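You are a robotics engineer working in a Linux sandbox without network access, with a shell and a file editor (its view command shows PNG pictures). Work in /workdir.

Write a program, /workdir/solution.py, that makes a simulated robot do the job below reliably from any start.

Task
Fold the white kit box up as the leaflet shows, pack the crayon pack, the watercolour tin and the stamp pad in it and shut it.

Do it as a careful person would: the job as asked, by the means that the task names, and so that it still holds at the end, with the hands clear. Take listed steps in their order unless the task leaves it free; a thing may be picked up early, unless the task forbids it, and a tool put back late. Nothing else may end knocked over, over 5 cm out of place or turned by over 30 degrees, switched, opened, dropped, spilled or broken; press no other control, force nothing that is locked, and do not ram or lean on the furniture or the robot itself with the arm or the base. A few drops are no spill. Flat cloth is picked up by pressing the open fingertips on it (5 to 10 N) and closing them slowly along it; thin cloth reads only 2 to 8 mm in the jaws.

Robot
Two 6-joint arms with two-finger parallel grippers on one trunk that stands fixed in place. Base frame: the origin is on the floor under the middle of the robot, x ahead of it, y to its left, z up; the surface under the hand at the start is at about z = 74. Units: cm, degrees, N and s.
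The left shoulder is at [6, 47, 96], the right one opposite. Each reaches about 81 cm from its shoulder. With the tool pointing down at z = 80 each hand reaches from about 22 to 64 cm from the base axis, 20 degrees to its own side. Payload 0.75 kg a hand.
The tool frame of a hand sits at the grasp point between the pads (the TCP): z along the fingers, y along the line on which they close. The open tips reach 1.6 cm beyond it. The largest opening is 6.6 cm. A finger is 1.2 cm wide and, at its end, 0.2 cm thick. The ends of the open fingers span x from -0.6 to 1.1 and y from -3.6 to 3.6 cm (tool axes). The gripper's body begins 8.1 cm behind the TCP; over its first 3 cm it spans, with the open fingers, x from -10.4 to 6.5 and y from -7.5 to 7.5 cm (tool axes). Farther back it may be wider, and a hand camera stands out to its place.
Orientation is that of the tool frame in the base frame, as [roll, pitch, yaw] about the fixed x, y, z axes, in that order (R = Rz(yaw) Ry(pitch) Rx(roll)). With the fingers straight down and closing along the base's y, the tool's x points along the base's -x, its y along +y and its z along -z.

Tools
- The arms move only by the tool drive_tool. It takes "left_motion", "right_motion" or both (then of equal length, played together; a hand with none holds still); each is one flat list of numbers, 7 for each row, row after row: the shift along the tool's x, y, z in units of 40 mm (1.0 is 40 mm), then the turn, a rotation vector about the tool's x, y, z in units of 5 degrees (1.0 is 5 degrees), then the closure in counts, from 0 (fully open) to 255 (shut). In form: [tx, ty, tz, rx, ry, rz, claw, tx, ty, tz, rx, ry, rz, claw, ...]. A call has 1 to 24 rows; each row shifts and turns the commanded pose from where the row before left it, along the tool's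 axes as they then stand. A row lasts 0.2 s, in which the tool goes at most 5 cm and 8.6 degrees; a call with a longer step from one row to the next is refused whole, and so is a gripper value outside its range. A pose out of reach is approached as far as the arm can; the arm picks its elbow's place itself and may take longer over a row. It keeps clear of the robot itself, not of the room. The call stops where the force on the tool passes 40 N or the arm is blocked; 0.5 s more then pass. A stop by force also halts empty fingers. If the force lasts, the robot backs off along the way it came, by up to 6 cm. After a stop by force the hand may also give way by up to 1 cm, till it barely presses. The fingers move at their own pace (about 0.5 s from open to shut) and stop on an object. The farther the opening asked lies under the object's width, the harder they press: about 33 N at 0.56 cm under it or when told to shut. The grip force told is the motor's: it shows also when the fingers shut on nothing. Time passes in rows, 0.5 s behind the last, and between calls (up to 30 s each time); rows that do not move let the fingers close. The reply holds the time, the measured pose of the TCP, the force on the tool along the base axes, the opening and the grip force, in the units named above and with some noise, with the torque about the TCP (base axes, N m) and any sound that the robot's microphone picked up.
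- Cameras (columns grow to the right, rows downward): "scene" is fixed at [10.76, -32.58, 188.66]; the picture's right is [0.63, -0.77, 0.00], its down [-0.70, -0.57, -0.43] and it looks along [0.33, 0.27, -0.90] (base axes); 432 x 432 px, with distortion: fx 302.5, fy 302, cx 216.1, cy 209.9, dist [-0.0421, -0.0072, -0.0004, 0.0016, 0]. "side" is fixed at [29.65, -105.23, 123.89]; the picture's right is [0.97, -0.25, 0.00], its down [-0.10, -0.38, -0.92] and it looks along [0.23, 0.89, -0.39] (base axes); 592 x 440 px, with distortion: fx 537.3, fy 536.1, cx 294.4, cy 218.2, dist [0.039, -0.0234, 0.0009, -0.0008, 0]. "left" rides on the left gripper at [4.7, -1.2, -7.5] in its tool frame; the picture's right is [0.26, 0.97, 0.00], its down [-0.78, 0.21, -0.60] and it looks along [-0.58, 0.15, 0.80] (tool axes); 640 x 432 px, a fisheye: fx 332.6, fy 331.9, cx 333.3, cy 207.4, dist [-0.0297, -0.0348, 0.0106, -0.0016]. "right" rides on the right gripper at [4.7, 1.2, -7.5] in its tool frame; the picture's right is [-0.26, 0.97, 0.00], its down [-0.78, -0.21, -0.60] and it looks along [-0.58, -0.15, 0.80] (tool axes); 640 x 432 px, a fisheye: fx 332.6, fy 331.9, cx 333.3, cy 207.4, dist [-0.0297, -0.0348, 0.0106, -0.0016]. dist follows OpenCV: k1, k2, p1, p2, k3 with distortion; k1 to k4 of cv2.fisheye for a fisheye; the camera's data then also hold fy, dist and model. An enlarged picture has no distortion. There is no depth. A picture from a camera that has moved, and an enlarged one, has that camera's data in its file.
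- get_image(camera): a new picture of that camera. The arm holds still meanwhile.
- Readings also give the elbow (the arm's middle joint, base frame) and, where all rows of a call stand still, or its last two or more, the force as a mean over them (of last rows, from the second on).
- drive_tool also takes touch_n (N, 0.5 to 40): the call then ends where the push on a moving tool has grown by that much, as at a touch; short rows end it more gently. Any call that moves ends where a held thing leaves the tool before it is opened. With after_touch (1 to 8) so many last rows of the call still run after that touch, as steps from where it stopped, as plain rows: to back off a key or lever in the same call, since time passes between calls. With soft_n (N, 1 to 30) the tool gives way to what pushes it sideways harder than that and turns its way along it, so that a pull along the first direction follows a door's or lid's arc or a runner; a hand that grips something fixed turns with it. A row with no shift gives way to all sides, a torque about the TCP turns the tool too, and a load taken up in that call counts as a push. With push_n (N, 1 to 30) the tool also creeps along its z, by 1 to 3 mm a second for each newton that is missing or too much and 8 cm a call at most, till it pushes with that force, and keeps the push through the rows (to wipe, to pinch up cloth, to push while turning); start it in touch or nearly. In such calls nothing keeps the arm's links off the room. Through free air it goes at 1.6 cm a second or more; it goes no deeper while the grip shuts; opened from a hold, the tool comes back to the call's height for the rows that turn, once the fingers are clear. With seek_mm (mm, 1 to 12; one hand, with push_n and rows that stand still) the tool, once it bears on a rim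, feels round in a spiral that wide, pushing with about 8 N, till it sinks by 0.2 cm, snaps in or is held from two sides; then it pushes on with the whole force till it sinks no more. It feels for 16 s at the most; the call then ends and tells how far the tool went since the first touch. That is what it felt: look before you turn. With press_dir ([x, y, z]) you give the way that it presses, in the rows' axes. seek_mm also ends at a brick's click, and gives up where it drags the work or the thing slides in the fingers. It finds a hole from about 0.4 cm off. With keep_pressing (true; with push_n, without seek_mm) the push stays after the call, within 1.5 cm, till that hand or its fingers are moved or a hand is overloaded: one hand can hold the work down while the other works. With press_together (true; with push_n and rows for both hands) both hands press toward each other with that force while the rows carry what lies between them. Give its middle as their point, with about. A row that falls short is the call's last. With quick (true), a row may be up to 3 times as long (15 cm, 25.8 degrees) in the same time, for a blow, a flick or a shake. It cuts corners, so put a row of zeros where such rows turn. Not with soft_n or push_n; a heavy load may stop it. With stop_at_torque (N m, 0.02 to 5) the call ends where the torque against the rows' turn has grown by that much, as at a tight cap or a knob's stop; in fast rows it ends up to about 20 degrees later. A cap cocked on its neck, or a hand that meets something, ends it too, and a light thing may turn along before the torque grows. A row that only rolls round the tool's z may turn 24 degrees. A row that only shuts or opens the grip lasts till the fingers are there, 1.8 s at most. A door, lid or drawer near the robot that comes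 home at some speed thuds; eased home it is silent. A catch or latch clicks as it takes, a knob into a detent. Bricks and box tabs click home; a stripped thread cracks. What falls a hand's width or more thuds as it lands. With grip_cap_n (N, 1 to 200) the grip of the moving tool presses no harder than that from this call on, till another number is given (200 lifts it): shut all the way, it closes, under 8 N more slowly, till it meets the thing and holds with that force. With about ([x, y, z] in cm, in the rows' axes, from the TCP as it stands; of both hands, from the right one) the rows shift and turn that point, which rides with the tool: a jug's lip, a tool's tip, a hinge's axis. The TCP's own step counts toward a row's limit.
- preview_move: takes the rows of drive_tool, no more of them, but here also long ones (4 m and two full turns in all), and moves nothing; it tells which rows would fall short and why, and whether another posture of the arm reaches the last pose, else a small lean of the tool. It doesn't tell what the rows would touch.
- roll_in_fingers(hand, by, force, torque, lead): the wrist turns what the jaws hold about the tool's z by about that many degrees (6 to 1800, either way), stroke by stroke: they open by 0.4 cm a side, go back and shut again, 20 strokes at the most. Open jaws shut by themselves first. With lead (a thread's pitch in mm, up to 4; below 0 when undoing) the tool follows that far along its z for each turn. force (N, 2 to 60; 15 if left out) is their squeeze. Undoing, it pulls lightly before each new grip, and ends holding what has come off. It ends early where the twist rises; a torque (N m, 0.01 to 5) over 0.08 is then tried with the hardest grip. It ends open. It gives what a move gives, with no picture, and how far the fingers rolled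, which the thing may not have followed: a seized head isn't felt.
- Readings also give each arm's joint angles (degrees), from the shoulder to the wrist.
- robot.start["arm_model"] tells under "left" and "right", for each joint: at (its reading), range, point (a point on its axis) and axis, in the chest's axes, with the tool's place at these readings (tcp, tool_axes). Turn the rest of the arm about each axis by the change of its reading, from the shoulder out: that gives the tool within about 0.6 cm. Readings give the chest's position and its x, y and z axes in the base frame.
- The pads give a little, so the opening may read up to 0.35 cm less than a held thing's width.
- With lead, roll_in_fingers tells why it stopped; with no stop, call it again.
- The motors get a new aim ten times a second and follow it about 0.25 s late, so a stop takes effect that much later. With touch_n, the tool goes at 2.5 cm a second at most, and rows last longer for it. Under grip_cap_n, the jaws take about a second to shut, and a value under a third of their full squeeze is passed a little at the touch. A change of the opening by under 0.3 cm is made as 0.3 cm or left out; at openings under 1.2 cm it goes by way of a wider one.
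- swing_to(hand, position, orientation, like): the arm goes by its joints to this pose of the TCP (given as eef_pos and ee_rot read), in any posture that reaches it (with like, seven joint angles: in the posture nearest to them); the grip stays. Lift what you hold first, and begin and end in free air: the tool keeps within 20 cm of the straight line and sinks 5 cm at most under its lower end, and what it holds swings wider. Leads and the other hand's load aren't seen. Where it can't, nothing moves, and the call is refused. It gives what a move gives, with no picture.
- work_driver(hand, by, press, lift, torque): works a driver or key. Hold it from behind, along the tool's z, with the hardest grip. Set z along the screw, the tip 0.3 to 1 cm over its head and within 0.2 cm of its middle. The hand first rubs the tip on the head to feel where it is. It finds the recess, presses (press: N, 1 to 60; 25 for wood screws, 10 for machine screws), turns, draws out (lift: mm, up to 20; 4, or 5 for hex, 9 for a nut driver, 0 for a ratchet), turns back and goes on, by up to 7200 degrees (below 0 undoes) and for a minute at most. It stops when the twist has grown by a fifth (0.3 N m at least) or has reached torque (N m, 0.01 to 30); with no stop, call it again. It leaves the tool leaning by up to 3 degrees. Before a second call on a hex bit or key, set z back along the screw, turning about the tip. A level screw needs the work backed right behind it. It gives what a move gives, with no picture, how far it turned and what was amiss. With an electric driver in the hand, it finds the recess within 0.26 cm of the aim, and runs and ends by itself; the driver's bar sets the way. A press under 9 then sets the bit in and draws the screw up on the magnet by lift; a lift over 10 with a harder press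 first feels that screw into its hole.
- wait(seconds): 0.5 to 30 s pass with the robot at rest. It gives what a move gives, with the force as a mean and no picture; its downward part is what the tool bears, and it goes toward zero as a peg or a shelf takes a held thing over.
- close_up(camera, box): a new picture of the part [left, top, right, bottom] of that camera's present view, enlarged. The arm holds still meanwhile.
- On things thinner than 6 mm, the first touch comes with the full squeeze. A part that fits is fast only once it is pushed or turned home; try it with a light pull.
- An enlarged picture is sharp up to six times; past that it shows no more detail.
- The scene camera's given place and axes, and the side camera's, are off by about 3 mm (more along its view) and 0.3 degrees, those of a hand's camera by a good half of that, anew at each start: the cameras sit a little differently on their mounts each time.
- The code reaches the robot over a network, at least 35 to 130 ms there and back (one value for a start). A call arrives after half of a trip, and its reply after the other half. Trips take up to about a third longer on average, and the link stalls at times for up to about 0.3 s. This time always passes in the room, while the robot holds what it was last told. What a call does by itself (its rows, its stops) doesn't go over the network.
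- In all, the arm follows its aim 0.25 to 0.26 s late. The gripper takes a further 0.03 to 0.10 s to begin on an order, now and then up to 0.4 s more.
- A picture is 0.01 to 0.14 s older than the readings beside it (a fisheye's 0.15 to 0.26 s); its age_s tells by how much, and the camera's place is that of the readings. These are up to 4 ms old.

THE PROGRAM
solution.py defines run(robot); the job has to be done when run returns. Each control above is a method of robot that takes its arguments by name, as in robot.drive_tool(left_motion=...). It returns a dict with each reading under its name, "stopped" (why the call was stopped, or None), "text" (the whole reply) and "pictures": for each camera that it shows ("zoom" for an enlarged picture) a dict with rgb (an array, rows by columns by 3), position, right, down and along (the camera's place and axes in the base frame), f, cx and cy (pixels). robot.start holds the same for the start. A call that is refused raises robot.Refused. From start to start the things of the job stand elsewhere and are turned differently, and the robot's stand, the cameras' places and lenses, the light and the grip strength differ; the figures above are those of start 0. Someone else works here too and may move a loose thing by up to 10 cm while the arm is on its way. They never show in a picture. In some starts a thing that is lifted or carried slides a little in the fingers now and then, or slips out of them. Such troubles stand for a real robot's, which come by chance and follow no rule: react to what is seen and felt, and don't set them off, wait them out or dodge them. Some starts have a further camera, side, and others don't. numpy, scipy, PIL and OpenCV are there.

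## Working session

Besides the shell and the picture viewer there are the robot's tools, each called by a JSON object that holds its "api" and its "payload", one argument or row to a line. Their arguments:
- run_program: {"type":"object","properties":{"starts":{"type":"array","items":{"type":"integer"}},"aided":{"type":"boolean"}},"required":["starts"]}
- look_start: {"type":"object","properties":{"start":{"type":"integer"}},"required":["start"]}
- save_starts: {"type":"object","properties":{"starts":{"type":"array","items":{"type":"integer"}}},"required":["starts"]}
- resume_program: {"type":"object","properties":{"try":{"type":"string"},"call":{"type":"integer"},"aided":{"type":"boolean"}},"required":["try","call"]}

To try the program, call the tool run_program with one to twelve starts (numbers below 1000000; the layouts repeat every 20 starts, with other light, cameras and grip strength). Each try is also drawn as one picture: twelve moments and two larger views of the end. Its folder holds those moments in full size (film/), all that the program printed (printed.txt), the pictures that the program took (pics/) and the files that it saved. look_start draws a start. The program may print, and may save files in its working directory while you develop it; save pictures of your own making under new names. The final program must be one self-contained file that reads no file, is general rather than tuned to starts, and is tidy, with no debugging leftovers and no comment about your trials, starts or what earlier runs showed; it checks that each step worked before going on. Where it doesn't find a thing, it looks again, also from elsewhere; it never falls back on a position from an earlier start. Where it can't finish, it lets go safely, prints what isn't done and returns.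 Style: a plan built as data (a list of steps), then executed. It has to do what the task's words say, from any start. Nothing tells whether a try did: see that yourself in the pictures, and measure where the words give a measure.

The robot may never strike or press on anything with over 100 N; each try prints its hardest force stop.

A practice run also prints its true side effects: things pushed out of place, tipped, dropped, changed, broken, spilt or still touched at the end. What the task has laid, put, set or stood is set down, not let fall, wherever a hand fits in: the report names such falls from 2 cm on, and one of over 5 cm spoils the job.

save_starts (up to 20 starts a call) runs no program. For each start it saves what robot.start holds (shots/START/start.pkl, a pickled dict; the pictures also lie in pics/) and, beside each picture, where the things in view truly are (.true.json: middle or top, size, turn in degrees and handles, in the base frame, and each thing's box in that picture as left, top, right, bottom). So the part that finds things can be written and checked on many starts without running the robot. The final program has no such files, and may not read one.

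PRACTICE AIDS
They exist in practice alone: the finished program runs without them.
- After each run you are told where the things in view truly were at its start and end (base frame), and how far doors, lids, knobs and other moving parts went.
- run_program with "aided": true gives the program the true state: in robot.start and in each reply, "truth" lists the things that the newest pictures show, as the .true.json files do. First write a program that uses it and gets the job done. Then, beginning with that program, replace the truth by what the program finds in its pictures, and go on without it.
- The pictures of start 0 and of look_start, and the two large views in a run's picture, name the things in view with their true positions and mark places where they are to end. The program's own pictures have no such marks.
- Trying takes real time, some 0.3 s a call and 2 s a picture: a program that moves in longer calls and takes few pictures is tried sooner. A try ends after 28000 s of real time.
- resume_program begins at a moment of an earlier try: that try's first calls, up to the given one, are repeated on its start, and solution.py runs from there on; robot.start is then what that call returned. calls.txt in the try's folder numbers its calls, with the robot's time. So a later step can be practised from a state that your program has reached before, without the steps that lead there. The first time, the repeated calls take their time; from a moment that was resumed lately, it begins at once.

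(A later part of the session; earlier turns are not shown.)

```bash
cd /workdir; cat src/e_steps.py
```

```text
# ---------------------------------------------------------------- handling the box

# A pinch on a panel: where the fingertips lie on it and which way the tool points along it, both
# in the flat blank's axes, and whether the tool's y is the panel's inward (1) or outward normal.
# A panel that lies too low for the hand is met at a slant: its `lead` is what the jaws fold it by.
Grip = namedtuple("Grip", "hand panel spot heading face lead", defaults=[0])
UNDERSIDE = np.array([0.85, 0.0, 1.6])  # the lower edge of the shut fingertips
KNUCKLE = np.array([1.3, 0.0, -0.4])    # a spot of their underside, farther back


def pinch(box, grip, opening=0.0):
    axes = box.frame(grip.panel)[0]
    return tool_at(box.point(grip.panel, *grip.spot),
                   tool_axes(axes @ rot(Z, grip.heading)[:, 0], axes[:, 2] * grip.face), opening)


def ear_grip(hand, ear, heading, face):
    return Grip(hand, ear, (12.7 * side_of(ear), 12.2 if "front" in ear else -12.3), heading, face)


def held(box, grips):
    return box.folded({grip.panel: box.angles[grip.panel] + grip.lead for grip in grips})


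def way_in(box, grip, opening=4.0, depth=6.0):
    """The pose before a pinch, and the pose in which the open jaws straddle the panel."""
    pose = tool_at(pinch(box, grip).tip, pinch(held(box, [grip]), grip).R, opening)
    lowest = pose.tip[2] - abs(pose.R[2, 1]) * (opening / 2 + 0.2) - abs(pose.R[2, 0]) * 0.5
    pose = pose.shifted(Z * max(0.0, TABLE + 0.7 - lowest))
    return [pose.shifted(-depth * pinch(box, grip).R[:, 2]), pose]


def grip_ease(grip, box, states):
    return way_ease(grip.hand, way_in(box, grip) + [pinch(state, grip) for state in states], [box, box, *states])


def first_easy(options, ease, enough=0.6):
    """The first of some options that is easy enough; failing that the easiest, if it beats the earlier ones clearly."""
    best, best_ease = None, -np.inf
    for option in options:
        value = ease(option)
        if value >= enough:
            return option
        if value > best_ease + 0.15:
            best, best_ease = option, value
    return best


def variants(grip):
    return [grip._replace(heading=grip.heading + skew, face=grip.face * flip)
            for flip in (1, -1) for skew in (0, 10, -10, 20, -20)]


def distance_to(box, place):
    """How far the box's corners are from where they would be at a place."""
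    return np.hypot(*(box.middle[:2] - place[:2])) + abs(wrap(box.heading - place[2])) / 4


class Job:
    """The arms, the eyes and the latest state of the things, with the moves that all steps share."""

    def __init__(self, robot):
        self.arms = Arms(robot)
        self.eyes = Eyes(self.arms)
        self.box = FLAT.placed(*np.mean(WORK_AREA, 0)[:2], 0)
        self.lying = {}
        self.grips = {}

    def see(self, expected=None, hands=(), lost=False):
        """Look at the box; if it is not about as expected, look over the whole table with all cameras."""
        expected, grips = expected or self.box, list(self.grips.values())
        box = (None if lost else self.eyes.find_box(expected, hands, grips)) or self.eyes.find_box(expected, HANDS, grips, lost=True)
        if not box:
            raise Setback("the box is not seen")
        self.box = box
        return box

    def find(self, goods, expected=None, hands=(), spread=GOODS_SPREAD):
        """Look at one of the goods, where it is expected or else over the whole table."""
        self.lying[goods] = expected and self.eyes.find_goods(goods, expected, hands, spread) or self.eyes.find_goods(goods)
        if not self.lying[goods]:
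            raise Setback(f"the {goods.name} is not seen")
        return self.lying[goods]

    def search(self, look):
        """Look with the arms parked and, if that shows nothing, from elsewhere."""
        for lookout in (PARKED, ASIDE):
            for hand in HANDS:
                self.arms.swing(hand, best_posture(hand, [lookout[hand]])[1])
            try:
                return look()
            except Setback as setback:
                failure = setback
        raise failure

    def easiest(self, hand, ways, yielding=False):
        """Of ways that are functions of the box, the first that is comfortable, else the least tight."""
        boxes = () if yielding else itertools.repeat(self.box)
        way = first_easy(ways, lambda way: way_ease(hand, way(self.box), boxes), 1.0)
        if best_posture(hand, way(self.box))[0] < -0.6:
            raise Setback(f"the box is out of the {hand} hand's reach")
        return way

    def approach(self, ways):
        """Bring hands to the starts of their ways, which are functions of the box, and look there."""
        for _ in range(3):
            before = {hand: way(self.box) for hand, way in ways.items()}
            for hand, way in before.items():
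                self.arms.travel(hand, way[0], self.box, best_posture(hand, way)[1])
            self.see(hands=list(ways))
            starts = {hand: way(self.box)[0] for hand, way in ways.items()}
            if all(np.linalg.norm(starts[hand].p - before[hand][0].p) < 2.5 for hand in ways):
                return self.arms.move({hand: [start] for hand, start in starts.items()})
        raise Setback("the box keeps moving")

    def take(self, grips, states=lambda box: [], opening=4.5, depth=6.0):
        """Pinch panels, in postures that suit the states through which they are to be carried."""
        def way(grip):
            return lambda box: way_in(box, grip, opening, depth) + [pinch(state, grip) for state in states(held(box, grips))]

        course = states(held(self.box, grips))
        grips = [first_easy(variants(grip), lambda option: grip_ease(option, self.box, course), 0.45) for grip in grips]
        self.approach({grip.hand: way(grip) for grip in grips})
        self.arms.settle({grip.hand: way_in(self.box, grip, opening)[1] for grip in grips})
        self.box = held(self.box, grips)
        self.arms.move({grip.hand: [pinch(self.box, grip, opening / 2 if grip.lead else 0.0)] for grip in grips})
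        self.shut_on(grips)
        return self.see()

    def shut_on(self, grips):
        self.arms.jaws([grip.hand for grip in grips], 0.0)
        self.grips.update({grip.hand: grip for grip in grips})
        self.check_hold()

    def check_hold(self):
        empty = [grip for hand, grip in self.grips.items() if not 0.08 < self.arms.width(hand) < 1.0]
        for grip in empty:
            del self.grips[grip.hand]
        if empty:
            raise Setback(f"the {empty[0].hand} hand does not hold the {empty[0].panel} panel")

    def carry(self, states, pace=2.5):
        """Lead the pinched panels through states of the box."""
        ways = {}
        for hand, grip in self.grips.items():
            tool, axes = self.arms.reached(hand), self.box.frame(grip.panel)[0]
            spot = self.box.local(tool.p, grip.panel)
            ways[hand] = [Pose(state.point(grip.panel, *spot), state.frame(grip.panel)[0] @ axes.T @ tool.R, 0.0)
                          for state in states]
        try:
            self.arms.move(ways, pace)
        except Setback:
            tool = self.arms.reached(hand)
            self.box = states[np.argmin([np.linalg.norm(pose.p - tool.p) + angle_between(pose.R, tool.R) / 10 for pose in ways[hand]])]
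            raise
        self.box = states[-1]
        self.check_hold()

    def release(self, hands, opening=3.2, depth=6.0):
        self.grips = {hand: grip for hand, grip in self.grips.items() if hand not in hands}
        self.arms.jaws(hands, opening)
        self.arms.move({hand: [self.arms.pose(hand).backed(depth)] for hand in hands})

    def hold_down(self, hand, spot, axes, force):
        """Keep a spot of the blank on the table with the shut fingertips; `axes` turn with the box."""
        def finger(box):
            return tool_at(box.placed(*box.place)(*spot), rot(Z, box.heading) @ axes)

        self.approach({hand: lambda box: [finger(box).shifted(Z * 8), finger(box)]})
        self.arms.press({hand: finger(self.box)}, force)

    def park(self, hands=HANDS):
        for hand in hands:
            self.arms.park(hand, self.box)


# ---------------------------------------------------------------- the steps: side walls and ears

SET = 0.58  # the share of its largest angle that a crease keeps


def drag(job, place):
    """Slide the flat blank under two fingertips, stroke by stroke; the right one goes on pressing."""
    arms, goal = job.arms, job.box.placed(*place)
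    spots = {LEFT: [(2, 14), (2, 10), (-3, 10)], RIGHT: [(0, -28), (-4, -26), (-4, -21)]}
    forces, contacts = {LEFT: 15, RIGHT: 7}, {}

    def finger(box, spot, axes):
        return tool_at(box(*spot, CARD), axes)

    def land(hand):
        options = [(spot, aim(40 * MIRROR[hand], dip)) for spot in spots[hand] for dip in (78, 68, 58)]
        states = [job.box, *job.box.until(goal, 2)]
        contacts[hand] = first_easy(options, lambda option: way_ease(hand, [finger(box, *option) for box in states]), 1.0)
        job.approach({hand: lambda box: [finger(box, *contacts[hand]).shifted(Z * up) for up in (7, 0)]})
        arms.press({hand: finger(job.box, *contacts[hand])}, forces[hand])

    for hand in HANDS:
        land(hand)
    for _ in range(14):
        touched = {hand: job.box.local(arms.reached(hand).tip) for hand in HANDS}
        shifts = {hand: (goal(*spot) - job.box(*spot)) * [1, 1, 0] for hand, spot in touched.items()}
        longest = max(np.linalg.norm(shift) for shift in shifts.values())
        if longest < 0.5:
            return arms.lift([LEFT], 7)
        slipped = [hand for hand in HANDS if np.linalg.norm(touched[hand][:2] - contacts[hand][0]) > 4]
        if slipped:
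            arms.lift(slipped[:1], 5)
            land(slipped[0])
            continue
        share = min(1.0, 7 / longest)
        arms.move({hand: [arms.pose(hand).shifted(shift * share)] for hand, shift in shifts.items()}, pace=1.2)
        job.see(job.box.toward(goal, share))
    raise Setback("the blank does not follow the fingers")


def make_handle(job, overhang_at, bend_at):
    """Pinch the inner wall where it overhangs the table, and crease it so that it stands up."""
    arms = job.arms
    drag(job, overhang_at)
    box = job.see(hands=[LEFT])
    axes, lower_tip = aim(-100, 55, -120), TIP + Y * OPEN / 2

    def outside(box):
        return tool_at(box(-7.2, 19.1, -CARD / 2) + Y * 1.5, axes, OPEN, lower_tip)

    arms.travel(LEFT, outside(box).shifted([1, 1, 6]), box)
    box = job.see(hands=[LEFT])
    arms.settle({LEFT: outside(box).shifted(Z * 1.5)})
    arms.go(LEFT, *(outside(box).shifted(by) for by in ([0, 0, -1.5], [0, -3, -1.5], [0, -4.2, 1])), pace=0.7)
    start = arms.pose(LEFT).p + axes @ lower_tip
    arms.go(LEFT, *(tool_at(start + Z * 4 * f ** 0.7 - box.direction(0, f), rot(box.direction(1, 0), -20 * f) @ axes,
                            OPEN * (1 - f), TIP + Y * OPEN * (1 - f) / 2) for f in np.linspace(0, 1, 7)[1:]))
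    job.shut_on([Grip(LEFT, "inner", (-7.7, 15.8), -90, -1)])
    job.park([RIGHT])
    box = job.see(box.turned(box.direction(1, 0), 6, box(0, -13)).folded(front=7, top=10, inner=11), HANDS)
    flat = FLAT.placed(*bend_at, 0.3)
    job.carry(box.until(flat.folded(top=10, inner=60), 2) + [flat.folded(top=14, inner=98)], pace=2.0)
    arms.wait(3)
    job.carry([FLAT.placed(*bend_at).folded(top=4, inner=55)], pace=2.0)
    job.release([LEFT])


def tilted(box, side, degrees, pivot=14.0):
    """The box with one side raised, turned about a line on its other side."""
    return box.turned(box.direction(0, 1), -side * degrees, box(-pivot * side, 0))


def raise_side(job, wall, heading, tilt, tilt_at, fold_at, leave_at):
    """The left hand tilts the blank by its handle; the right hand takes a side wall and overbends it."""
    side = side_of(wall)
    handle, grip = Grip(LEFT, "inner", (6 * side, 16.0), -90, -1), Grip(RIGHT, wall, (11 * side, -1), heading, -1)

    def raising(box):
        return [tilted(box.toward(box.placed(*tilt_at), f), side, tilt * f) for f in (0.25, 0.5, 0.75, 1)]

    def lowering(box):
        start, end = box.placed(*tilt_at), box.placed(*fold_at, 0.3)
        return [tilted(start.toward(end, f), side, tilt * (1 - f), 11.4 + 2 * side).folded({wall: 90 * f ** 0.8})
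                for f in np.linspace(0, 1, 9)[1:]]

    if job.box.angles[wall] > 45:
        box = job.take([grip], lambda box: box.until(box.placed(*fold_at).folded({wall: 137}), 6))
        job.carry(box.until(box.placed(*fold_at, 0.3).folded({wall: 90}), 4))
    else:
        job.carry(raising(job.take([handle], raising, opening=3.2)))
        job.see()
        job.take([grip], lowering, opening=OPEN, depth=6.5)
        job.release([LEFT])
        job.park([LEFT])
        job.carry(lowering(job.see(hands=[LEFT])))
    box = job.see(hands=[LEFT])
    upright = box.placed(*fold_at, 0.3).folded({wall: 90})
    over = upright.folded({wall: 137})
    job.carry(box.until(over, 4))
    job.arms.wait(8)
    job.carry(over.until(upright, 3) + upright.until(box.placed(*leave_at, 0.1).folded({wall: 82}), 2))
    job.release([RIGHT])
    job.park([RIGHT])


def fold_ears(job, grips, fold_at, leave_at):
    """Overbend two ears that lie crosswise, one in each hand."""
    def bent(box, place, share):
        return box.placed(*place).folded({grip.panel: share * (147 if "front" in grip.panel else 157) for grip in grips})

    def folding(box):
        return box.until(bent(box, fold_at, 1.0), 12)

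    box = job.take(grips, folding, opening=5.0)
    job.carry(folding(box))
    job.arms.wait(8)
    eased = bent(box, fold_at, SET)
    job.carry(job.box.until(eased, 6) + eased.until(bent(box, leave_at, SET), 6))
    job.release(HANDS, 2.7)
    job.park()


# ---------------------------------------------------------------- the steps: back crease and front wall

def sliding(box, place):
    return box.until(box.placed(*place, 0.2), 3) + [box.placed(*place)]


def handles(box):
    """The pinches by which the box can be moved as it now stands."""
    if box.angles["top"] + box.angles["inner"] > 35 and box.angles["front"] < 20:
        yield from (Grip(LEFT, "inner", (u, 16.1), skew - 90, -1) for u in (0, -5, 5) for skew in (0, 22, -22))
    for skew, wall, hand, face in itertools.product((0, 25, -25), ("near", "far"), HANDS, (1, -1)):
        if box.angles[wall] > 60:
            yield Grip(hand, wall, (12.6 * side_of(wall), 0), 90 + 90 * side_of(wall) + skew, face)


def bring(job, place, tolerance):
    """Slide the box to a place, in as many goes as the arms' reach makes necessary."""
    for _ in range(5):
        box = job.box
        if distance_to(box, place) < tolerance:
            return
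        for share in (1.0, 0.6, 0.35):
            stop = box.toward(box.placed(*place), share).place
            grip = first_easy(handles(box), lambda grip: grip_ease(grip, box, sliding(box, stop)), 0.9)
            if not grip:
                raise Setback("the box has nothing to be taken by")
< truncated lines 327-359 >
... if not job.arms.arm[RIGHT].force:
        job.hold_down(RIGHT, (0, -1, CARD), aim(60, 66, 180), 13)


def raise_front(job, fold_at):
    """Crease the front wall by the handle, while the right hand holds the base down."""
    def raising(box):
        half, up = box.folded(front=45, inner=48), box.folded(front=87, inner=14)
        return box.until(half, 4) + half.until(up, 4)

    job.park([RIGHT])
    box = job.take([Grip(LEFT, "inner", (4, 16.1), -90, -1)],
                   lambda box: sliding(box, fold_at) + raising(box.placed(*fold_at)), opening=3.2)
    job.carry(sliding(box, fold_at))
    hold_base(job)
    job.carry(raising(job.see()), pace=2.0)
    job.arms.wait(2)
    job.carry(job.box.until(job.box.folded(front=30, inner=78), 4), pace=2.0)
    job.arms.wait(2)
    job.carry([job.box.folded(front=44, inner=48)], pace=2.0)
    job.release([LEFT], depth=5.0)


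def rolled(box, front, slope):
    """The box with its front wall at an angle, and the inner wall sloping down from that by so much."""
    return box.folded(front=front, inner=180 + slope - front - box.angles["top"])


def push_inner_wall(job):
    """The left fingertips raise the front wall by the inner wall, and press this down on the ears.

    The ears stand too high as long as the side walls lean out, and these right themselves only slowly.
    """
    arms, upright, reach = job.arms, 84, 3.2

    def finger(box):
        return tool_at(box.point("inner", 6.0, 14.12 + reach, -CARD / 2), aim(box.heading - 108, 44), 0.0, UNDERSIDE)

    def rolling(box):
        slope = sum(box.angles[name] for name in ("front", "top", "inner")) - 180
        stages = [rolled(box, front, max(slope, angle)) for front, angle in ((62, -60), (75, -32), (upright - 3, -10))]
        return [finger(box).shifted(-2.5 * box.frame("inner")[0][:, 2]), *map(finger, (box, *stages))]

    job.approach({LEFT: rolling})
    arms.go(LEFT, *rolling(job.box)[1:], pace=0.9)
    box = rolled(job.box, upright - 3, -10)
    for _ in range(20):
        height = box.local(arms.reached(LEFT).tip)[2] - 0.4
        slope = np.degrees(np.arcsin(np.clip((6.05 - height) / reach, -0.6, 0.8)))
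        box = job.see(rolled(box, box.angles["front"], slope), [LEFT])
        if slope > 26:
            return
        step = box.local(finger(rolled(box, upright, slope + 6)).tip) - box.local(finger(rolled(box, box.angles["front"], slope)).tip)
        arms.go(LEFT, arms.pose(LEFT).shifted(box.direction(0, np.clip(0.6 * step[1], -0.35, 0.35))))
        arms.bear({LEFT: 14})
        arms.wait(2.5)
    raise Setback("the inner wall does not go down")


def squeeze_home(job):
    """The right jaws fold the inner wall against the front wall, and the left fingers press it into its slots."""
    arms = job.arms

    def straddle(box, height):
        inside, outside = (np.interp(height, [2.0, 2.5, 3.2, 4.1], v) for v in ([6.6, 5.9, 5.2, 4.9], [8.6, 8.7, 9.0, 10.0]))
        axes = rot(box.direction(0, 1), -9) @ tool_axes(-Z, box.direction(0, -1))
        return tool_at(box(-5.4, (inside + outside) / 2, height), axes, outside - inside)

    def on_ridge(box):
        return tool_at(box(5.5, 7.8, 5.8), aim(box.heading - 97, 20), 0.0, KNUCKLE)

    job.approach({RIGHT: lambda box: [straddle(box, height) for height in (9, 4, 2)]})
    box = job.box
    arms.settle({RIGHT: straddle(box, 5.0)})
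    for _ in range(14):
        height = box.local(arms.reached(RIGHT).tip)[2]
        if height < 2.7:
            break
        arms.go(RIGHT, straddle(box, max(height - 0.65, 2.0)), pace=0.5)
        arms.wait(1)
        job.see(rolled(job.box, 86, np.interp(height, [2, 4.5], [65, 30])))
    else:
        raise Setback("the jaws do not get down over the inner wall")
    arms.lift([LEFT], 2.5)
    arms.go(RIGHT, straddle(box, 2.0), pace=0.5)
    arms.jaws([RIGHT], 0.0)
    arms.go(LEFT, on_ridge(box).shifted(Z * 2.5))
    box = job.see(box.folded(front=90, top=45, inner=125, near=89, far=89, **dict.fromkeys(FRONT_EARS, 90)), HANDS)
    clicks = arms.clicks
    arms.press({LEFT: on_ridge(box)}, 12)
    for force in (16, 18, 20, 20, 22, 22, 24, 24, 24):
        arms.bear({LEFT: force})
        arms.jaws([RIGHT], 1.4)
        arms.wait(3)
        arms.jaws([RIGHT], 0.0)
        arms.wait(1)
        job.see()
        if arms.clicks >= clicks + 2:
            break
    arms.bear({LEFT: 6})
    arms.jaws([RIGHT], 3.5)
    arms.lift([RIGHT], 8)
    arms.lift([LEFT], 6)
    job.box = box.folded(front=90, top=82, inner=97) if arms.clicks > clicks else box.folded(front=55, top=45, inner=60)


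def roll_over(job):
    """Roll the inner wall over the front ears and squeeze it home until its tabs click."""
    hold_base(job)
    push_inner_wall(job)
    squeeze_home(job)
    job.park()


# ---------------------------------------------------------------- the steps: the lid

def on_its_back(box):
    """The box with its back wall pressed flat on the table; the light tray then tips up."""
    return tipped_back(box.placed(*box.place).folded(back=0), box.angles["back"])


def hold_back_wall(job, force):
    job.hold_down(LEFT, (0, -11.2, CARD), aim(-90, 52), force)
    return job.see(on_its_back(job.box), [LEFT])


def raise_lid(job, hold_at, leave_at):
    """Swing the lid up by its flap while the back wall is held; it sinks back to where its edges can be taken."""
    def swinging(box):
        return [box.folded(lid=lid, flap=max(5, 40 - lid)) for lid in range(15, 86, 14)]

    box = job.take([Grip(RIGHT, "flap", (-2, -31.2), 85, 1, 35)],
                   lambda box: sliding(box, hold_at) + swinging(on_its_back(box.placed(*hold_at))), depth=5.0)
    job.carry(sliding(box, hold_at))
    job.carry(swinging(hold_back_wall(job, 13)))
    job.arms.wait(3)
    job.carry(job.box.until(job.box.folded(lid=32), 4))
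    job.park([LEFT])
    job.carry(sliding(job.see(hands=[LEFT]).folded(back=12, lid=30, flap=15), leave_at))
    job.release([RIGHT], 2.5, 5.0)


def bending(box, panel, over, fold_at, leave_at):
    """States in which an edge of the lid is overbent against the table, and those that lead on from there."""
    flat = box.placed(*fold_at).folded({panel: 70}, back=2, lid=1)
    bent, eased = flat.folded({panel: over}), flat.folded({panel: SET * over})
    return (box.until(flat, 5) + flat.until(bent, 4),
            bent.until(eased, 4) + eased.until(eased.placed(*leave_at).folded(back=14, lid=25), 5))


def fold_lid_edge(job, grip, **fold):
    box = job.take([grip], lambda box: sum(bending(box, grip.panel, **fold), []), depth=5.0)
    over, back = bending(box, grip.panel, **fold)
    job.carry(over)
    job.arms.wait(3)
    job.carry(back, pace=2.0)
    job.release([RIGHT], 2.5, 5.0)


def flatten_wings(job):
    """Press both wings down flat on the lid, so that they come to stand square."""
    arms = job.arms

    def strokes(wing, turn, dip, roll):
        def way(box):
            side, lid = side_of(wing), box.angles["lid"]
            level = lid + np.degrees(np.arcsin(box.frame("lid")[0][2, 1]))
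            spots = [box.point("lid", 13.3 * side, -22, 3.2) + Z * up for up in (5, 0)]
            spots += [box.folded({wing: angle}, lid=lid).point(wing, 12.35 * side, -22, -0.35)
                      for lid, angle in ((lid, 95), (lid, 124), (level, 138), (level, 155), (level, 171))]
            return [tool_at(spot, aim(box.heading + 90 + turn * side, dip, roll)) for spot in spots]
        return way

    hold_back_wall(job, 12)
    for wing in (wing for wing in WINGS if job.box.angles[wing] < 92):
        stroke = job.easiest(RIGHT, [strokes(wing, *pose) for pose in itertools.product((25, 10, -5), (58, 70), (0, 180))])
        job.approach({RIGHT: stroke})
        way = stroke(job.box)
        arms.go(RIGHT, *way[1:], pace=1.0)
        arms.bear({RIGHT: 5})
        arms.wait(5)
        arms.lift([RIGHT], 0.8)
        arms.go(RIGHT, *way[-2:1:-1], pace=0.4)
        arms.go(RIGHT, way[1], way[0])
        job.see(job.box.folded({wing: 100}, lid=8), HANDS)
    job.park()
    job.box = job.box.placed(*job.box.place)


def square_ears(job):
    """Overbend the back ears once more: one that stands out blocks the back wall."""
    job.hold_down(LEFT, (0, 7.8, 5.5), aim(-90, 45), 14)
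    for ear in BACK_EARS:
        if job.box.angles[ear] < 87:
            def folding(box, ear=ear):
                return box.until(box.folded({ear: 158}), 6)

            job.carry(folding(job.take([ear_grip(RIGHT, ear, 90 + side_of(ear) * 80, 1)], folding, opening=3.5, depth=5.0)))
            job.arms.wait(8)
            job.carry(job.box.until(job.box.folded({ear: 92}), 5))
            job.release([RIGHT], 2.5, 5.0)
    job.park()


# ---------------------------------------------------------------- the steps: packing and shutting

def riding(state, before, after):
    """The state of a held thing after the tool has gone from one pose to another."""
    turn = after.R @ before.R.T
    return Box(after.p + turn @ (state.middle - before.p), turn @ state.axes, state.angles, state.shape)


def pack(job, goods, spot):
    """Take one of the goods across its width and set it down on a spot of the tray."""
    arms, width = job.arms, goods.size[1]

    def taking(lying, turn, dip):
        """The poses from which the camera sees it, above it and around it."""
        pose = tool_at(lying.middle + Z * 0.45, aim(wrap(2 * lying.heading + 180) / 2 - 90 + turn, dip), OPEN)
        return [pose.shifted(Z * 7 - 6 * unit(pose.R[:, 2] * [1, 1, 0])), pose.shifted(Z * 3), pose]

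    def placing(box, dip):
        pose = tool_at(box(*spot) + Z * 0.45, aim(box.heading - 90, dip))
        return [pose.shifted(Z * (8 - spot[2])), pose]

    def check_hold():
        if abs(arms.width(LEFT) - width) > 0.8:
            raise Setback(f"the hand does not hold the {goods.name}")

    lying = job.search(lambda: job.find(goods))
    for _ in range(3):
        turn, dip = first_easy(itertools.product((0, 180), (74, 66, 82, 58)), lambda option: way_ease(
            LEFT, taking(lying, *option) + placing(job.box, option[1]), zones=[STAND]), 1.0)
        arms.travel(LEFT, taking(lying, turn, dip)[0], job.box)
        before, lying = lying, job.find(goods, lying, [LEFT])
        if np.linalg.norm(lying.middle - before.middle) < 1.0:
            break
    _, above, around = taking(lying, turn, dip)
    arms.settle({LEFT: above})
    arms.go(LEFT, arms.pose(LEFT).shifted(around.p - above.p), pace=0.6)
    arms.jaws([LEFT], 0.0, grip_cap_n=11)
    check_hold()
    taken, job.lying[goods] = arms.reached(LEFT), None
    arms.go(LEFT, arms.pose(LEFT).shifted(Z * 7), placing(job.box, dip)[0])
    check_hold()
    box = job.see()
    carried = job.find(goods, riding(lying, taken, arms.reached(LEFT)), [LEFT], HELD_SPREAD)
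    slid = (carried.middle - arms.reached(LEFT).tip) * [1, 1, 0]
    above, down = (pose.shifted(-slid) for pose in placing(box, dip))
    arms.settle({LEFT: above})
    arms.go(LEFT, down.shifted(Z * 1.5), pace=1.5)
    arms.settle({LEFT: down})
    check_hold()
    arms.jaws([LEFT], width + 0.7, grip_cap_n=200)
    arms.lift([LEFT], 9)
    arms.go(LEFT, arms.pose(LEFT).shifted(box.direction(0, 6)))
    job.find(goods, block(goods).placed(*box(*spot)[:2], box.heading - 90, spot[2]), [LEFT])


def fork(box, upper, lower, roll):
    """The pose with a fingertip at each of two points of the box's middle plane, and the hand above their line."""
    pointing = np.cross(box.direction(1, 0), upper - lower)
    return tool_at((upper + lower) / 2, tool_axes(-np.sign(pointing[2]) * pointing, (upper - lower) * roll),
                   np.linalg.norm(upper - lower))


def raise_back(job):
    """Push the lid and the back wall up from beneath; they sink back to where the open jaws can span them."""
    def pushes(roll):
        def way(box):
            spots = [(box(0, -34, 4.5), 33), (box(0, -25.5, 3.0), 33)]
            spots += [(box.folded(back=back, lid=lid).point("lid", 0, -13.47 - out, -0.3), dip)
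                      for back, lid, out, dip in ((20, 24, 9.8, 5), (50, 28, 9.9, 8), (78, 33, 10.1, 22),
                                                  (91, 36, 10.2, 32), (91, 50, 10.4, 38))]
            return [tool_at(spot, aim(box.heading + 90, dip, roll)) for spot, dip in spots]
        return way

    push = job.easiest(RIGHT, [pushes(90), pushes(-90)], yielding=True)
    job.approach({RIGHT: push})
    way = push(job.box)
    job.arms.go(RIGHT, *way[1:], pace=1.2)
    job.arms.wait(3)
    job.arms.go(RIGHT, *way[-2:1:-1], way[2].backed(4), pace=1.5)
    job.see(job.box.folded(back=39, lid=22))


def shut_lid(job):
    """The right jaws span back wall and lid and tilt them up; the left jaws span lid and flap and tuck it in."""
    arms = job.arms

    def pushes(roll):
        def way(box):
            return [fork(box, box(0, v, z) + box.direction(*rot(X, -dip)[:, 2]) * OPEN, box(0, v, z), roll)
                    for v, z, dip in ((-24, 3.6, 24), (-12, 3.5, 23), (-8.5, 3.9, 24), (-8.5, 3.9, 42))]
        return way

    def tucks(roll):
        def way(box):
            def top(lid):
                return box.folded(lid=lid + 90 - box.angles["back"]).point("lid", 0, -27.4, -CARD / 2)

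            def side(lid, flap):
                return box.folded(lid=lid + 90 - box.angles["back"], flap=flap).point("flap", 0, -31.2, -CARD / 2)

            now = box.angles["back"] + box.angles["lid"] - 90
            first = fork(box, top(now), side(now, 100), roll)
            return [first.backed(4).shifted(Z * 0.8), first.backed(2).shifted(Z * 0.5), first,
                    *(fork(box, top(lid), side(lid, flap), roll) for lid, flap in ((68, 104), (74, 104), (79, 99))),
                    *(fork(box, top(lid), box(0, v, z), roll) for lid, v, z in ((80, 9.0, 6.0), (85, 9.1, 4.3), (91, 8.4, 2.8)))]
        return way

    roll = max((1, -1), key=lambda roll: way_ease(LEFT, tucks(roll)(job.box.folded(back=90, lid=55))))
    holder = fork(FLAT, Z + Y * -1, 0 * Z, roll).R
    job.hold_down(LEFT, (0, 7.8, 5.6), holder, 14)
    if job.box.angles["back"] < 30:
        raise_back(job)
    push = job.easiest(RIGHT, [pushes(1), pushes(-1)], yielding=True)
    job.approach({RIGHT: push})
    arms.go(RIGHT, *push(job.box)[1:], pace=1.2)
    box = job.see(job.box.folded(back=90, lid=55), [LEFT])
    arms.lift([LEFT], 1.0)
    arms.go(LEFT, arms.pose(LEFT).shifted(box.direction(0, 5)), tucks(roll)(box)[0])
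    way = tucks(roll)(job.see(hands=[LEFT]))
    arms.settle({LEFT: way[1]})
    for pose, lid, flap in zip(way[2:], (55, 68, 74, 79, 80, 85, 91), (100, 104, 104, 99, 95, 90, 88)):
        arms.go(LEFT, pose, pace=0.7)
        job.see(job.box.folded(lid=lid, flap=flap))
    arms.go(RIGHT, arms.pose(RIGHT).shifted(job.box.direction(0, 0.5)))
    arms.bear({LEFT: 8})
    arms.wait(2)
    job.see()
    arms.go(RIGHT, arms.pose(RIGHT).backed(6))
    arms.bear({LEFT: 0})
    arms.go(LEFT, arms.pose(LEFT).backed(6))
    job.park()
    arms.wait(10)
```

```bash
cd /workdir; sed -n 322,362p src/e_steps.py; cat src/f_plan.py
```

```text
        for share in (1.0, 0.6, 0.35):
            stop = box.toward(box.placed(*place), share).place
            grip = first_easy(handles(box), lambda grip: grip_ease(grip, box, sliding(box, stop)), 0.9)
            if not grip:
                raise Setback("the box has nothing to be taken by")
            if grip_ease(grip, box, sliding(box, stop)) > 0.5:
                break
        job.park([other_hand(grip.hand)])
        job.carry(sliding(job.take([grip], lambda box: sliding(box, stop), opening=3.2), stop))
        job.release([grip.hand])
        job.park([grip.hand])
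        job.see(hands=HANDS)
    raise Setback("the box cannot be brought to its place")


def crease_back(job, tip_at, leave_at):
    """Tip the tray while the back wall is held down, so that the lid comes to stand off the table."""
    def tipping(box):
        return [tipped_back(box.folded(back=0, lid=0, inner=min(box.angles["inner"], 97 - box.angles["top"] - degrees)), degrees)
                for degrees in np.linspace(0, 84, 9)[1:]]

    box = job.take([Grip(LEFT, "inner", (-5, 16.2), -68, -1)],
                   lambda box: sliding(box, tip_at) + tipping(box.placed(*tip_at)), opening=3.2)
    job.carry(sliding(box, tip_at))
    job.hold_down(RIGHT, (0, -13, CARD), aim(60, 55), 10)
    box = job.see()
    box = box.placed(*box.place)
    job.carry(tipping(box))
    job.arms.wait(3)
    job.carry(tipping(box)[-2:3:-1])
    job.park([RIGHT])
    job.carry(tipping(box)[3::-1] + sliding(box.folded(back=13, inner=72), leave_at))
    job.release([LEFT])
    job.box = job.box.folded(inner=52)


def hold_base(job):
    if not job.arms.arm[RIGHT].force:
        job.hold_down(RIGHT, (0, -1, CARD), aim(60, 66, 180), 13)




# ---------------------------------------------------------------- the plan

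# A step begins with the box at its place (x, y, heading) and is over when `done` holds.
Step = namedtuple("Step", "name place action settings done")
TRIES = 3
PACKING_PLACE = (39.5, 1, -8)


def at_least(**limits):
    return lambda job: all(job.box.angles[name.replace("_", " ")] >= limit for name, limit in limits.items())


def packed(goods):
    """Whether one of the goods lies within the walls, and well under their rim."""
    return lambda job: bool(job.lying.get(goods)) and (np.abs(job.box.local(job.lying[goods].points())) < [9.6, 8.0, 4.8]).all()


PLAN = [
    Step("crease the inner wall as a handle", None, make_handle,
         dict(overhang_at=(36, -4, 25), bend_at=(39, -2, 10)), at_least(inner=35)),
    Step("raise the near side wall", (39, -2, 10), raise_side,
         dict(wall="near", heading=5, tilt=38, tilt_at=(41, -6, 10), fold_at=(39, -17, 0), leave_at=(40.5, -13, 10)),
         at_least(near=70)),
    Step("raise the far side wall", (40.5, -13, 10), raise_side,
         dict(wall="far", heading=163, tilt=68, tilt_at=(40.5, -13, 10), fold_at=(34.5, -20, 30), leave_at=(36, -4, 20)),
         at_least(far=70)),
    Step("fold in the first two ears", (36, -4, 20), fold_ears,
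         dict(grips=[ear_grip(LEFT, "far front ear", 190, -1), ear_grip(RIGHT, "near back ear", 0, 1)],
              fold_at=(35, 1, 26), leave_at=(35.5, 1.5, -16)),
         at_least(far_front_ear=58, near_back_ear=72)),
    Step("fold in the other two ears", (35.5, 1.5, -16), fold_ears,
         dict(grips=[ear_grip(LEFT, "near front ear", 5, -1), ear_grip(RIGHT, "far back ear", 175, 1)],
              fold_at=(36.5, -7.4, -21), leave_at=(39, -5, -24)),
         at_least(near_front_ear=58, far_back_ear=72)),
    Step("crease the back wall", (39, -5, -24), crease_back,
         dict(tip_at=(40.5, -2, -35), leave_at=(37.5, -3, -24)), at_least(back=7)),
    Step("raise the front wall", (37.5, -3, -24), raise_front, dict(fold_at=(38, -2, 12)), at_least(front=25)),
    Step("roll the inner wall over", (38, -2, 12), roll_over, {}, at_least(front=82, top=60, inner=75)),
    Step("raise the lid", (38, -2, 12), raise_lid, dict(hold_at=(40, 1, 5), leave_at=(40, -2, 15)), at_least(lid=12)),
    Step("fold the near wing", (40, -2, 15), fold_lid_edge,
         dict(grip=Grip(RIGHT, "near wing", (-11.4, -24), 45, 1, 10), over=115, fold_at=(40, -2, 15), leave_at=(41, -1, 10)),
         at_least(near_wing=52)),
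    Step("fold the flap", (41, -1, 10), fold_lid_edge,
         dict(grip=Grip(RIGHT, "flap", (-2, -31.2), 90, 1), over=115, fold_at=(42, 0, 0), leave_at=(43, 0, -25)),
         at_least(flap=50)),
    Step("fold the far wing", (43, 0, -25), fold_lid_edge,
         dict(grip=Grip(RIGHT, "far wing", (11.4, -20.8), 140, -1, 10), over=112, fold_at=(43, 0, -25), leave_at=PACKING_PLACE),
         at_least(far_wing=52)),
    Step("flatten the wings", PACKING_PLACE, flatten_wings, {}, at_least(near_wing=86, far_wing=86)),
    Step("square the back ears", PACKING_PLACE, square_ears, {}, at_least(near_back_ear=84, far_back_ear=84)),
    Step("pack the watercolour tin", PACKING_PLACE, pack, dict(goods=TIN, spot=(3.45, 0, 0.14)), packed(TIN)),
    Step("pack the crayons", None, pack, dict(goods=CRAYONS, spot=(-3.45, 0, 0.14)), packed(CRAYONS)),
    Step("pack the stamp pad", None, pack, dict(goods=PAD, spot=(0, 0, 1.85)), packed(PAD)),
    Step("shut the lid", None, shut_lid, {}, at_least(back=82, lid=84, flap=70)),
]


def let_go(job):
    """Set the box down if it is held, open the jaws and draw the hands clear, as far as each can be done."""
    arms = job.arms

    def set_down():
        if job.grips:
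            job.carry(job.box.until(job.box.placed(*job.box.place, 0.2), 4))

    def draw_back(hand):
        arms.arm[hand].force = 0.0
        pose = arms.reached(hand)
        if pose.p[2] < TABLE + 20:
            opening = min(OPEN, pose.opening + 2.5) if hand in job.grips else pose.opening
            arms.go(hand, pose.opened(opening).shifted(Z * 0.3), grip_cap_n=200)
            arms.go(hand, arms.pose(hand).backed(6).shifted(Z * 2))

    for move, *hand in ((set_down,), (draw_back, RIGHT), (draw_back, LEFT), (job.park, [RIGHT]), (job.park, [LEFT])):
        try:
            move(*hand)
        except Setback as setback:
            print(f"letting go: {setback}")
    sprung = {grip.panel: SET * job.box.angles[grip.panel] for grip in job.grips.values() if job.box.angles[grip.panel] > 95}
    job.box, job.grips = job.box.placed(*job.box.place).folded(sprung), {}


def carry_out(job, step):
    for attempt in range(TRIES):
        if step.done(job):
            return True
        try:
            if step.place:
                bring(job, step.place, 2.5 if attempt else 4.5)
            step.action(job, **step.settings)
            job.see(hands=HANDS)
        except Setback as setback:
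            print(f"{step.name}: {setback}")
            let_go(job)
            job.search(lambda: job.see(hands=HANDS))
    return step.done(job)


def start(job):
    job.search(lambda: job.see(lost=True))


def run(robot):
    job, remaining = Job(robot), list(PLAN)
    try:
        start(job)
        while remaining and carry_out(job, remaining[0]):
            remaining.pop(0)
    except Setback as setback:
        print(setback)
    if remaining:
        let_go(job)
        print("Not done:", "; ".join(step.name for step in remaining))
    else:
        print("The box is folded, packed and shut.")
```

```bash
cd /workdir; cat src/d_arms.py
```

```text
# ---------------------------------------------------------------- the arms

STIFFNESS = np.array([0.75, 4.0, 4.2, 2.0, 3.0, 2.0])  # N m for each degree that a joint trails
LOAD_STEP = 4.0  # by how much a pressing force grows in one row
PARKED = {LEFT: tool_at([31, 28, 96], aim(-62, 58), OPEN), RIGHT: tool_at([28, -36, 99], aim(55, 60), OPEN)}
ASIDE = {LEFT: tool_at([40, 47, 101], aim(-70, 48), OPEN), RIGHT: tool_at([38, -48, 103], aim(65, 48), OPEN)}


def other_hand(hand):
    return LEFT if hand == RIGHT else RIGHT


def play_limits(q):
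    """How far each joint's aim must lead, moving backward and forward, to overcome its friction."""
    shoulder = np.interp(q[1], [-10, 20, 60], [1.65, 2.35, 2.7])
    return np.array([-0.18, -shoulder, -0.85, -0.2, -0.3, -0.2]), np.array([0.22, 0.0, 0.0, 0.2, 0.2, 0.2])


def track_ease(track):
    """How well a track of joint angles keeps off the limits and the singular postures; 1 is ample."""
    if track is None:
        return -9.0
    return min(np.minimum(track - JOINT_MIN, JOINT_MAX - track).min() / 10, (np.abs(track[:, 4]).min() - 4) / 18,
               (track[:, 2].min() - ELBOW_BEND - 8) / 15)


def best_posture(hand, way):
    """The ease of a way and the joint angles at its start from which it is easiest."""
    options = [(min(track_ease(follow(hand, way, q)), 1.0) - 0.3 * (q[4] < 0), q) for q in postures(hand, way[0])]
    return max(options, key=lambda option: option[0], default=(-9.0, None))


def way_ease(hand, way, boxes=(), zones=KEEP_OUT):
    """How comfortable a way is, given the box's state at each of its poses; 1 is ample, 0 too tight."""
    ease = best_posture(hand, way)[0]
    if ease > -1:
        ease = min(ease, *(room_gap(hand_points(hand, pose), zones) / 1.5 for pose in way),
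                   *(hand_points(hand, pose, BODY_ONLY)[:, 2].min() - TABLE for pose in way),
                   *(hand_gap(hand, pose, box.points(), BODY_ONLY) for pose, box in zip(way, boxes)))
    return ease


class Arm:
    """What is asked of one arm, and what has been sent to get it there."""

    def __init__(self, hand):
        self.hand = hand
        self.q = np.zeros(6)       # the joint readings that are wanted
        self.opening = OPEN
        self.error = np.zeros(6)   # true joint angles less their readings, as its camera tells
        self.force = 0.0           # the force that the tool is to press down with
        self.load = 0.0            # the part of it that has been taken up
        self.strain = np.zeros(6)  # the wanted angles plus the deflection that gives this load
        self.play = np.zeros(6)
        self.sent = None

    @property
    def pose(self):
        return Pose(*forward(self.hand, self.q + self.error)[:2], self.opening)

    def row(self, q, opening):
        """The row of drive_tool that brings the readings to q in spite of friction and load."""
        q, self.load = np.clip(q, JOINT_MIN + 1, JOINT_MAX - 1), min(self.force, self.load + LOAD_STEP)
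        strain = q - jacobian(self.hand, q)[2] * self.load / STIFFNESS if self.load else q
        self.play = np.clip(self.play + 5 * (strain - self.strain), *play_limits(q))
        self.q, self.opening, self.strain = q, opening, strain
        place, axes = forward(self.hand, strain + self.play)[:2]
        shift, turn = self.sent.R.T @ (place - self.sent.p), to_rotvec(self.sent.R.T @ axes)
        share = min(1.0, 4.9 / (np.linalg.norm(shift) + 1e-9), np.radians(8.5) / (np.linalg.norm(turn) + 1e-9))
        self.sent = self.sent.toward(Pose(place, axes, opening), share)
        return [*(shift * share / 4), *(np.degrees(turn) * share / 5), 255 * (1 - np.clip(opening / OPEN, 0, 1))]


class Arms:
    """Moves the hands through true poses and keeps the robot's latest readings."""

    def __init__(self, robot):
        self.robot, self.readings = robot, robot.start
        self.arm = {hand: Arm(hand) for hand in HANDS}
        self.clicks = 0
        for hand in HANDS:
            self.arm[hand].opening = self.width(hand)
            self.accept_readings(hand)

    def call(self, tool, **arguments):
        try:
            self.readings = getattr(self.robot, tool)(**arguments)
        except self.robot.Refused as refusal:
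            raise Setback(f"{tool} was refused: {refusal}") from refusal
        self.clicks += str(self.readings.get("heard")).count("click")
        return self.readings

    def pose(self, hand):
        return self.arm[hand].pose

    def width(self, hand):
        return self.readings[f"{hand}_width"]

    def read_pose(self, hand):
        axes = Rotation.from_euler("xyz", self.readings[f"{hand}_ee_rot"], degrees=True).as_matrix()
        return Pose(np.array(self.readings[f"{hand}_eef_pos"]), axes, self.width(hand))

    def read_joints(self, hand):
        q = np.delete(self.readings[f"{hand}_joint angles"], 2)
        exact = follow(hand, [self.read_pose(hand)], q) if abs(q[4]) > 8 else None
        return q if exact is None else exact[0]

    def reached(self, hand):
        """The true pose that the readings stand for."""
        return Pose(*forward(hand, self.read_joints(hand) + self.arm[hand].error)[:2], self.width(hand))

    def accept_readings(self, hand):
        """Go on from where the arm is, as the robot does after a stop."""
        arm = self.arm[hand]
        arm.q = arm.strain = self.read_joints(hand)
        arm.sent, arm.play, arm.force, arm.load = self.read_pose(hand), np.zeros(6), 0.0, 0.0

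    def accept_posture(self, hand):
        """Near its singular posture the wrist may have turned over; then plan on from the posture it is in."""
        arm, read = self.arm[hand], self.read_joints(hand)
        if np.abs(read - arm.q)[3:].max() > 60:
            choices = [read + wrap(q - read) for q in postures(hand, Pose(*forward(hand, arm.q)[:2], 0))]
            arm.q = arm.strain = min(choices, key=lambda q: np.abs(q - read).sum(), default=read)

    def play(self, tracks, **options):
        """Send tracks of (joint readings, opening) to one arm or, in step, to both."""
        while any(tracks.values()):
            rows = {f"{hand}_motion": [float(x) for q, opening in track[:24] for x in self.arm[hand].row(q, opening)]
                    for hand, track in tracks.items()}
            reply = self.call("drive_tool", **rows, **options)
            stopped, done = reply["stopped"] or "", 24
            if "held thing left" in stopped:
                # A springy panel gives this report too, so the steps judge by the jaws' width.
                row = re.search(r"row (\d+)", stopped)
                count = len(next(iter(tracks.values())))
                done = min(int(row.group(1)) - 1 if row else 23, count - 1)
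                for hand, arm in self.arm.items():
                    arm.sent = self.read_pose(hand)
                    tracks.setdefault(hand, [(arm.q, arm.opening)] * count)
            elif stopped:
                for hand in HANDS:
                    self.accept_readings(hand)
                raise Setback(stopped.split("(the readings")[0])
            elif "out of reach" in reply["text"]:
                # The call ends with the row that fell short; after a near miss the others still follow.
                short = re.search(r"row (\d+):.*short by ([\d.]+) cm and ([\d.]+) deg", reply["text"])
                if not short or float(short[2]) > 1.2 or float(short[3]) > 9:
                    for hand in tracks:
                        self.accept_readings(hand)
                    raise Setback("a pose is out of reach")
                done = int(short[1])
                for hand in tracks:
                    arm = self.arm[hand]
                    arm.sent = Pose(*forward(hand, self.read_joints(hand) + arm.strain - arm.q + arm.play)[:2], arm.opening)
            tracks = {hand: track[done:] for hand, track in tracks.items()}
        for hand in tracks:
            self.accept_posture(hand)

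    def move(self, ways, pace=2.8, **options):
        """Take one hand, or both in step, through lists of poses, `pace` cm in each row."""
        tracks = {hand: [] for hand in ways}
        last = {hand: self.pose(hand) for hand in ways}
        joints = {hand: self.arm[hand].q + self.arm[hand].error for hand in ways}
        for goals in zip(*ways.values()):
            goals = dict(zip(ways, goals))
            length = max(max(np.linalg.norm(goal.p - last[hand].p) / pace,
                             angle_between(last[hand].R, goal.R) / min(6.0, 3 * pace)) for hand, goal in goals.items())
            count = max(1, int(np.ceil(length - 1e-3)))
            for count in (count, 2 * count, 4 * count):
                legs = {hand: [last[hand].toward(goal, (i + 1) / count) for i in range(count)]
                        for hand, goal in goals.items()}
                angles = {hand: follow(hand, leg, joints[hand]) for hand, leg in legs.items()}
                for hand, q in angles.items():
                    if q is None or (q < JOINT_MIN - 8).any() or (q > JOINT_MAX + 8).any():
                        raise Setback(f"a way is beyond the {hand} arm's joints")
                if max(np.abs(np.diff([joints[hand], *q], axis=0)).max() for hand, q in angles.items()) < 18:
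                    break
            for hand, leg in legs.items():
                tracks[hand] += [(q - self.arm[hand].error, pose.opening) for q, pose in zip(angles[hand], leg)]
                last[hand], joints[hand] = leg[-1], angles[hand][-1]
        self.play(tracks, **options)

    def go(self, hand, *way, **options):
        self.move({hand: way}, **options)

    def settle(self, goals):
        """Bring free hands to their poses, and make good what the readings show to be missing."""
        self.move({hand: [goal] for hand, goal in goals.items()}, pace=2.0)
        missing = {hand: goal.tip - self.reached(hand).tip for hand, goal in goals.items()}
        if max(np.linalg.norm(miss) for miss in missing.values()) > 0.25:
            self.move({hand: [goals[hand].shifted(np.clip(miss, -1, 1))] for hand, miss in missing.items()})

    def jaws(self, hands, opening, **options):
        self.play({hand: [(self.arm[hand].q, opening)] * 2 for hand in hands}, **options)

    def wait(self, seconds):
        self.call("wait", seconds=seconds)

    def bear(self, forces):
        """Press down with these forces from the height at which the tools now stand."""
        ways, rows = {}, 1 + int(max(0, *(force - self.arm[hand].load for hand, force in forces.items())) / LOAD_STEP)
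        for hand, force in forces.items():
            self.arm[hand].force = force
            ways[hand] = [self.pose(hand).shifted(Z * (self.reached(hand).tip - self.pose(hand).tip)[2])] * rows
        self.move(ways)

    def press(self, goals, force):
        """Land with the fingertips at the goals and keep pressing down there."""
        self.move({hand: [goal.shifted(Z * 1.5)] for hand, goal in goals.items()})
        self.move({hand: [goal] for hand, goal in goals.items()}, pace=0.8)
        for _ in range(4):
            before = [self.reached(hand).tip[2] for hand in goals]
            self.bear(dict.fromkeys(goals, force))
            if max(height - self.reached(hand).tip[2] for hand, height in zip(goals, before)) < 0.15:
                break

    def lift(self, hands, height):
        """Stop pressing and rise straight up."""
        for hand in hands:
            self.arm[hand].force = 0.0
        self.move({hand: [self.reached(hand).opened(self.arm[hand].opening).shifted(Z * up) for up in (0.2, height)]
                   for hand in hands}, pace=2.0)

    def swing(self, hand, q):
        """Go to the joint readings q by swing_to, which also fixes the commanded pose outright."""
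        arm = self.arm[hand]
        place, axes = forward(hand, q)[:2]
        reply = self.call("swing_to", hand=hand, position=place.tolist(), like=np.insert(q, 2, 0).tolist(),
                          orientation=Rotation.from_matrix(axes).as_euler("xyz", degrees=True).tolist())
        self.accept_readings(hand)
        if reply["stopped"]:
            raise Setback(reply["stopped"])
        arm.sent, arm.play = Pose(place, axes, arm.opening), np.clip(q - arm.q, *play_limits(q))

    def free_gap(self, hand, pose, cloud):
        """Room round a travelling hand: to the table, the keep-out zones, the box and the other arm."""
        points = hand_points(hand, pose)
        return min(room_gap(points), points[:, 2].min() - TABLE, hand_gap(hand, pose, cloud),
                   arms_gap({hand: pose, other_hand(hand): self.pose(other_hand(hand))}) - 1.5)

    def travel(self, hand, goal, box, q=None):
        """Go through free air to a pose, by the joints, over the box if need be."""
        arm, cloud = self.arm[hand], box.points()
        if arm.force:
            self.lift([hand], 7)
        start = arm.q + arm.error
        q = best_posture(hand, [goal])[1] if q is None else q
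        if q is None:
            raise Setback("a pose is out of reach")
        if start[4] * q[4] < 0:
            high = PARKED[hand].shifted(Z * 8)
            before, after = postures(hand, high)[::1 if start[4] > 0 else -1]
            before, after = (np.clip(joints, JOINT_MIN + 40, JOINT_MAX - 40) for joints in (before, after))
            self.travel(hand, Pose(*forward(hand, before)[:2], goal.opening), box, before)
            self.swing(hand, after)
            start = arm.q + arm.error
        here = arm.pose
        needed = min(2.5, *(self.free_gap(hand, pose.opened(goal.opening), cloud) - 0.3 for pose in (here, goal)))
        best = (-99, None)
        for rise, back in ((0, 0), (5, 0), (5, 4), (10, 0), (10, 4), (16, 0), (16, 4), (24, 0)):
            top = max(here.p[2], goal.p[2]) + rise
            vias = [follow(hand, [pose.backed(back).shifted(Z * min(top - pose.p[2], rise + 8))], joints)
                    for pose, joints in ((here, start), (goal, q))] if rise else []
            stops = [start, *(via[0] for via in vias if track_ease(via) > 0), q]
            track = np.vstack([np.linspace(a, b, 2 + int(max(
                np.abs(b - a).sum() / 11, np.abs(b - a).max() / 5.5,
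                np.linalg.norm(forward(hand, a)[0] - forward(hand, b)[0]) / 2.6)))[1:] for a, b in zip(stops, stops[1:])])
            gap = min(self.free_gap(hand, Pose(*forward(hand, joints)[:2], goal.opening), cloud) for joints in track[::2])
            best = max(best, (gap, track), key=lambda option: option[0])
            if gap >= needed:
                break
        if best[0] < min(needed, 0.0) - 0.5:
            raise Setback(f"no free way for the {hand} hand")
        self.play({hand: [(joints - arm.error, goal.opening) for joints in best[1]]})

    def park(self, hand, box):
        if np.linalg.norm(self.pose(hand).p - PARKED[hand].p) > 3 or angle_between(self.pose(hand).R, PARKED[hand].R) > 20:
            self.travel(hand, PARKED[hand], box)
            self.swing(hand, self.arm[hand].q)
```

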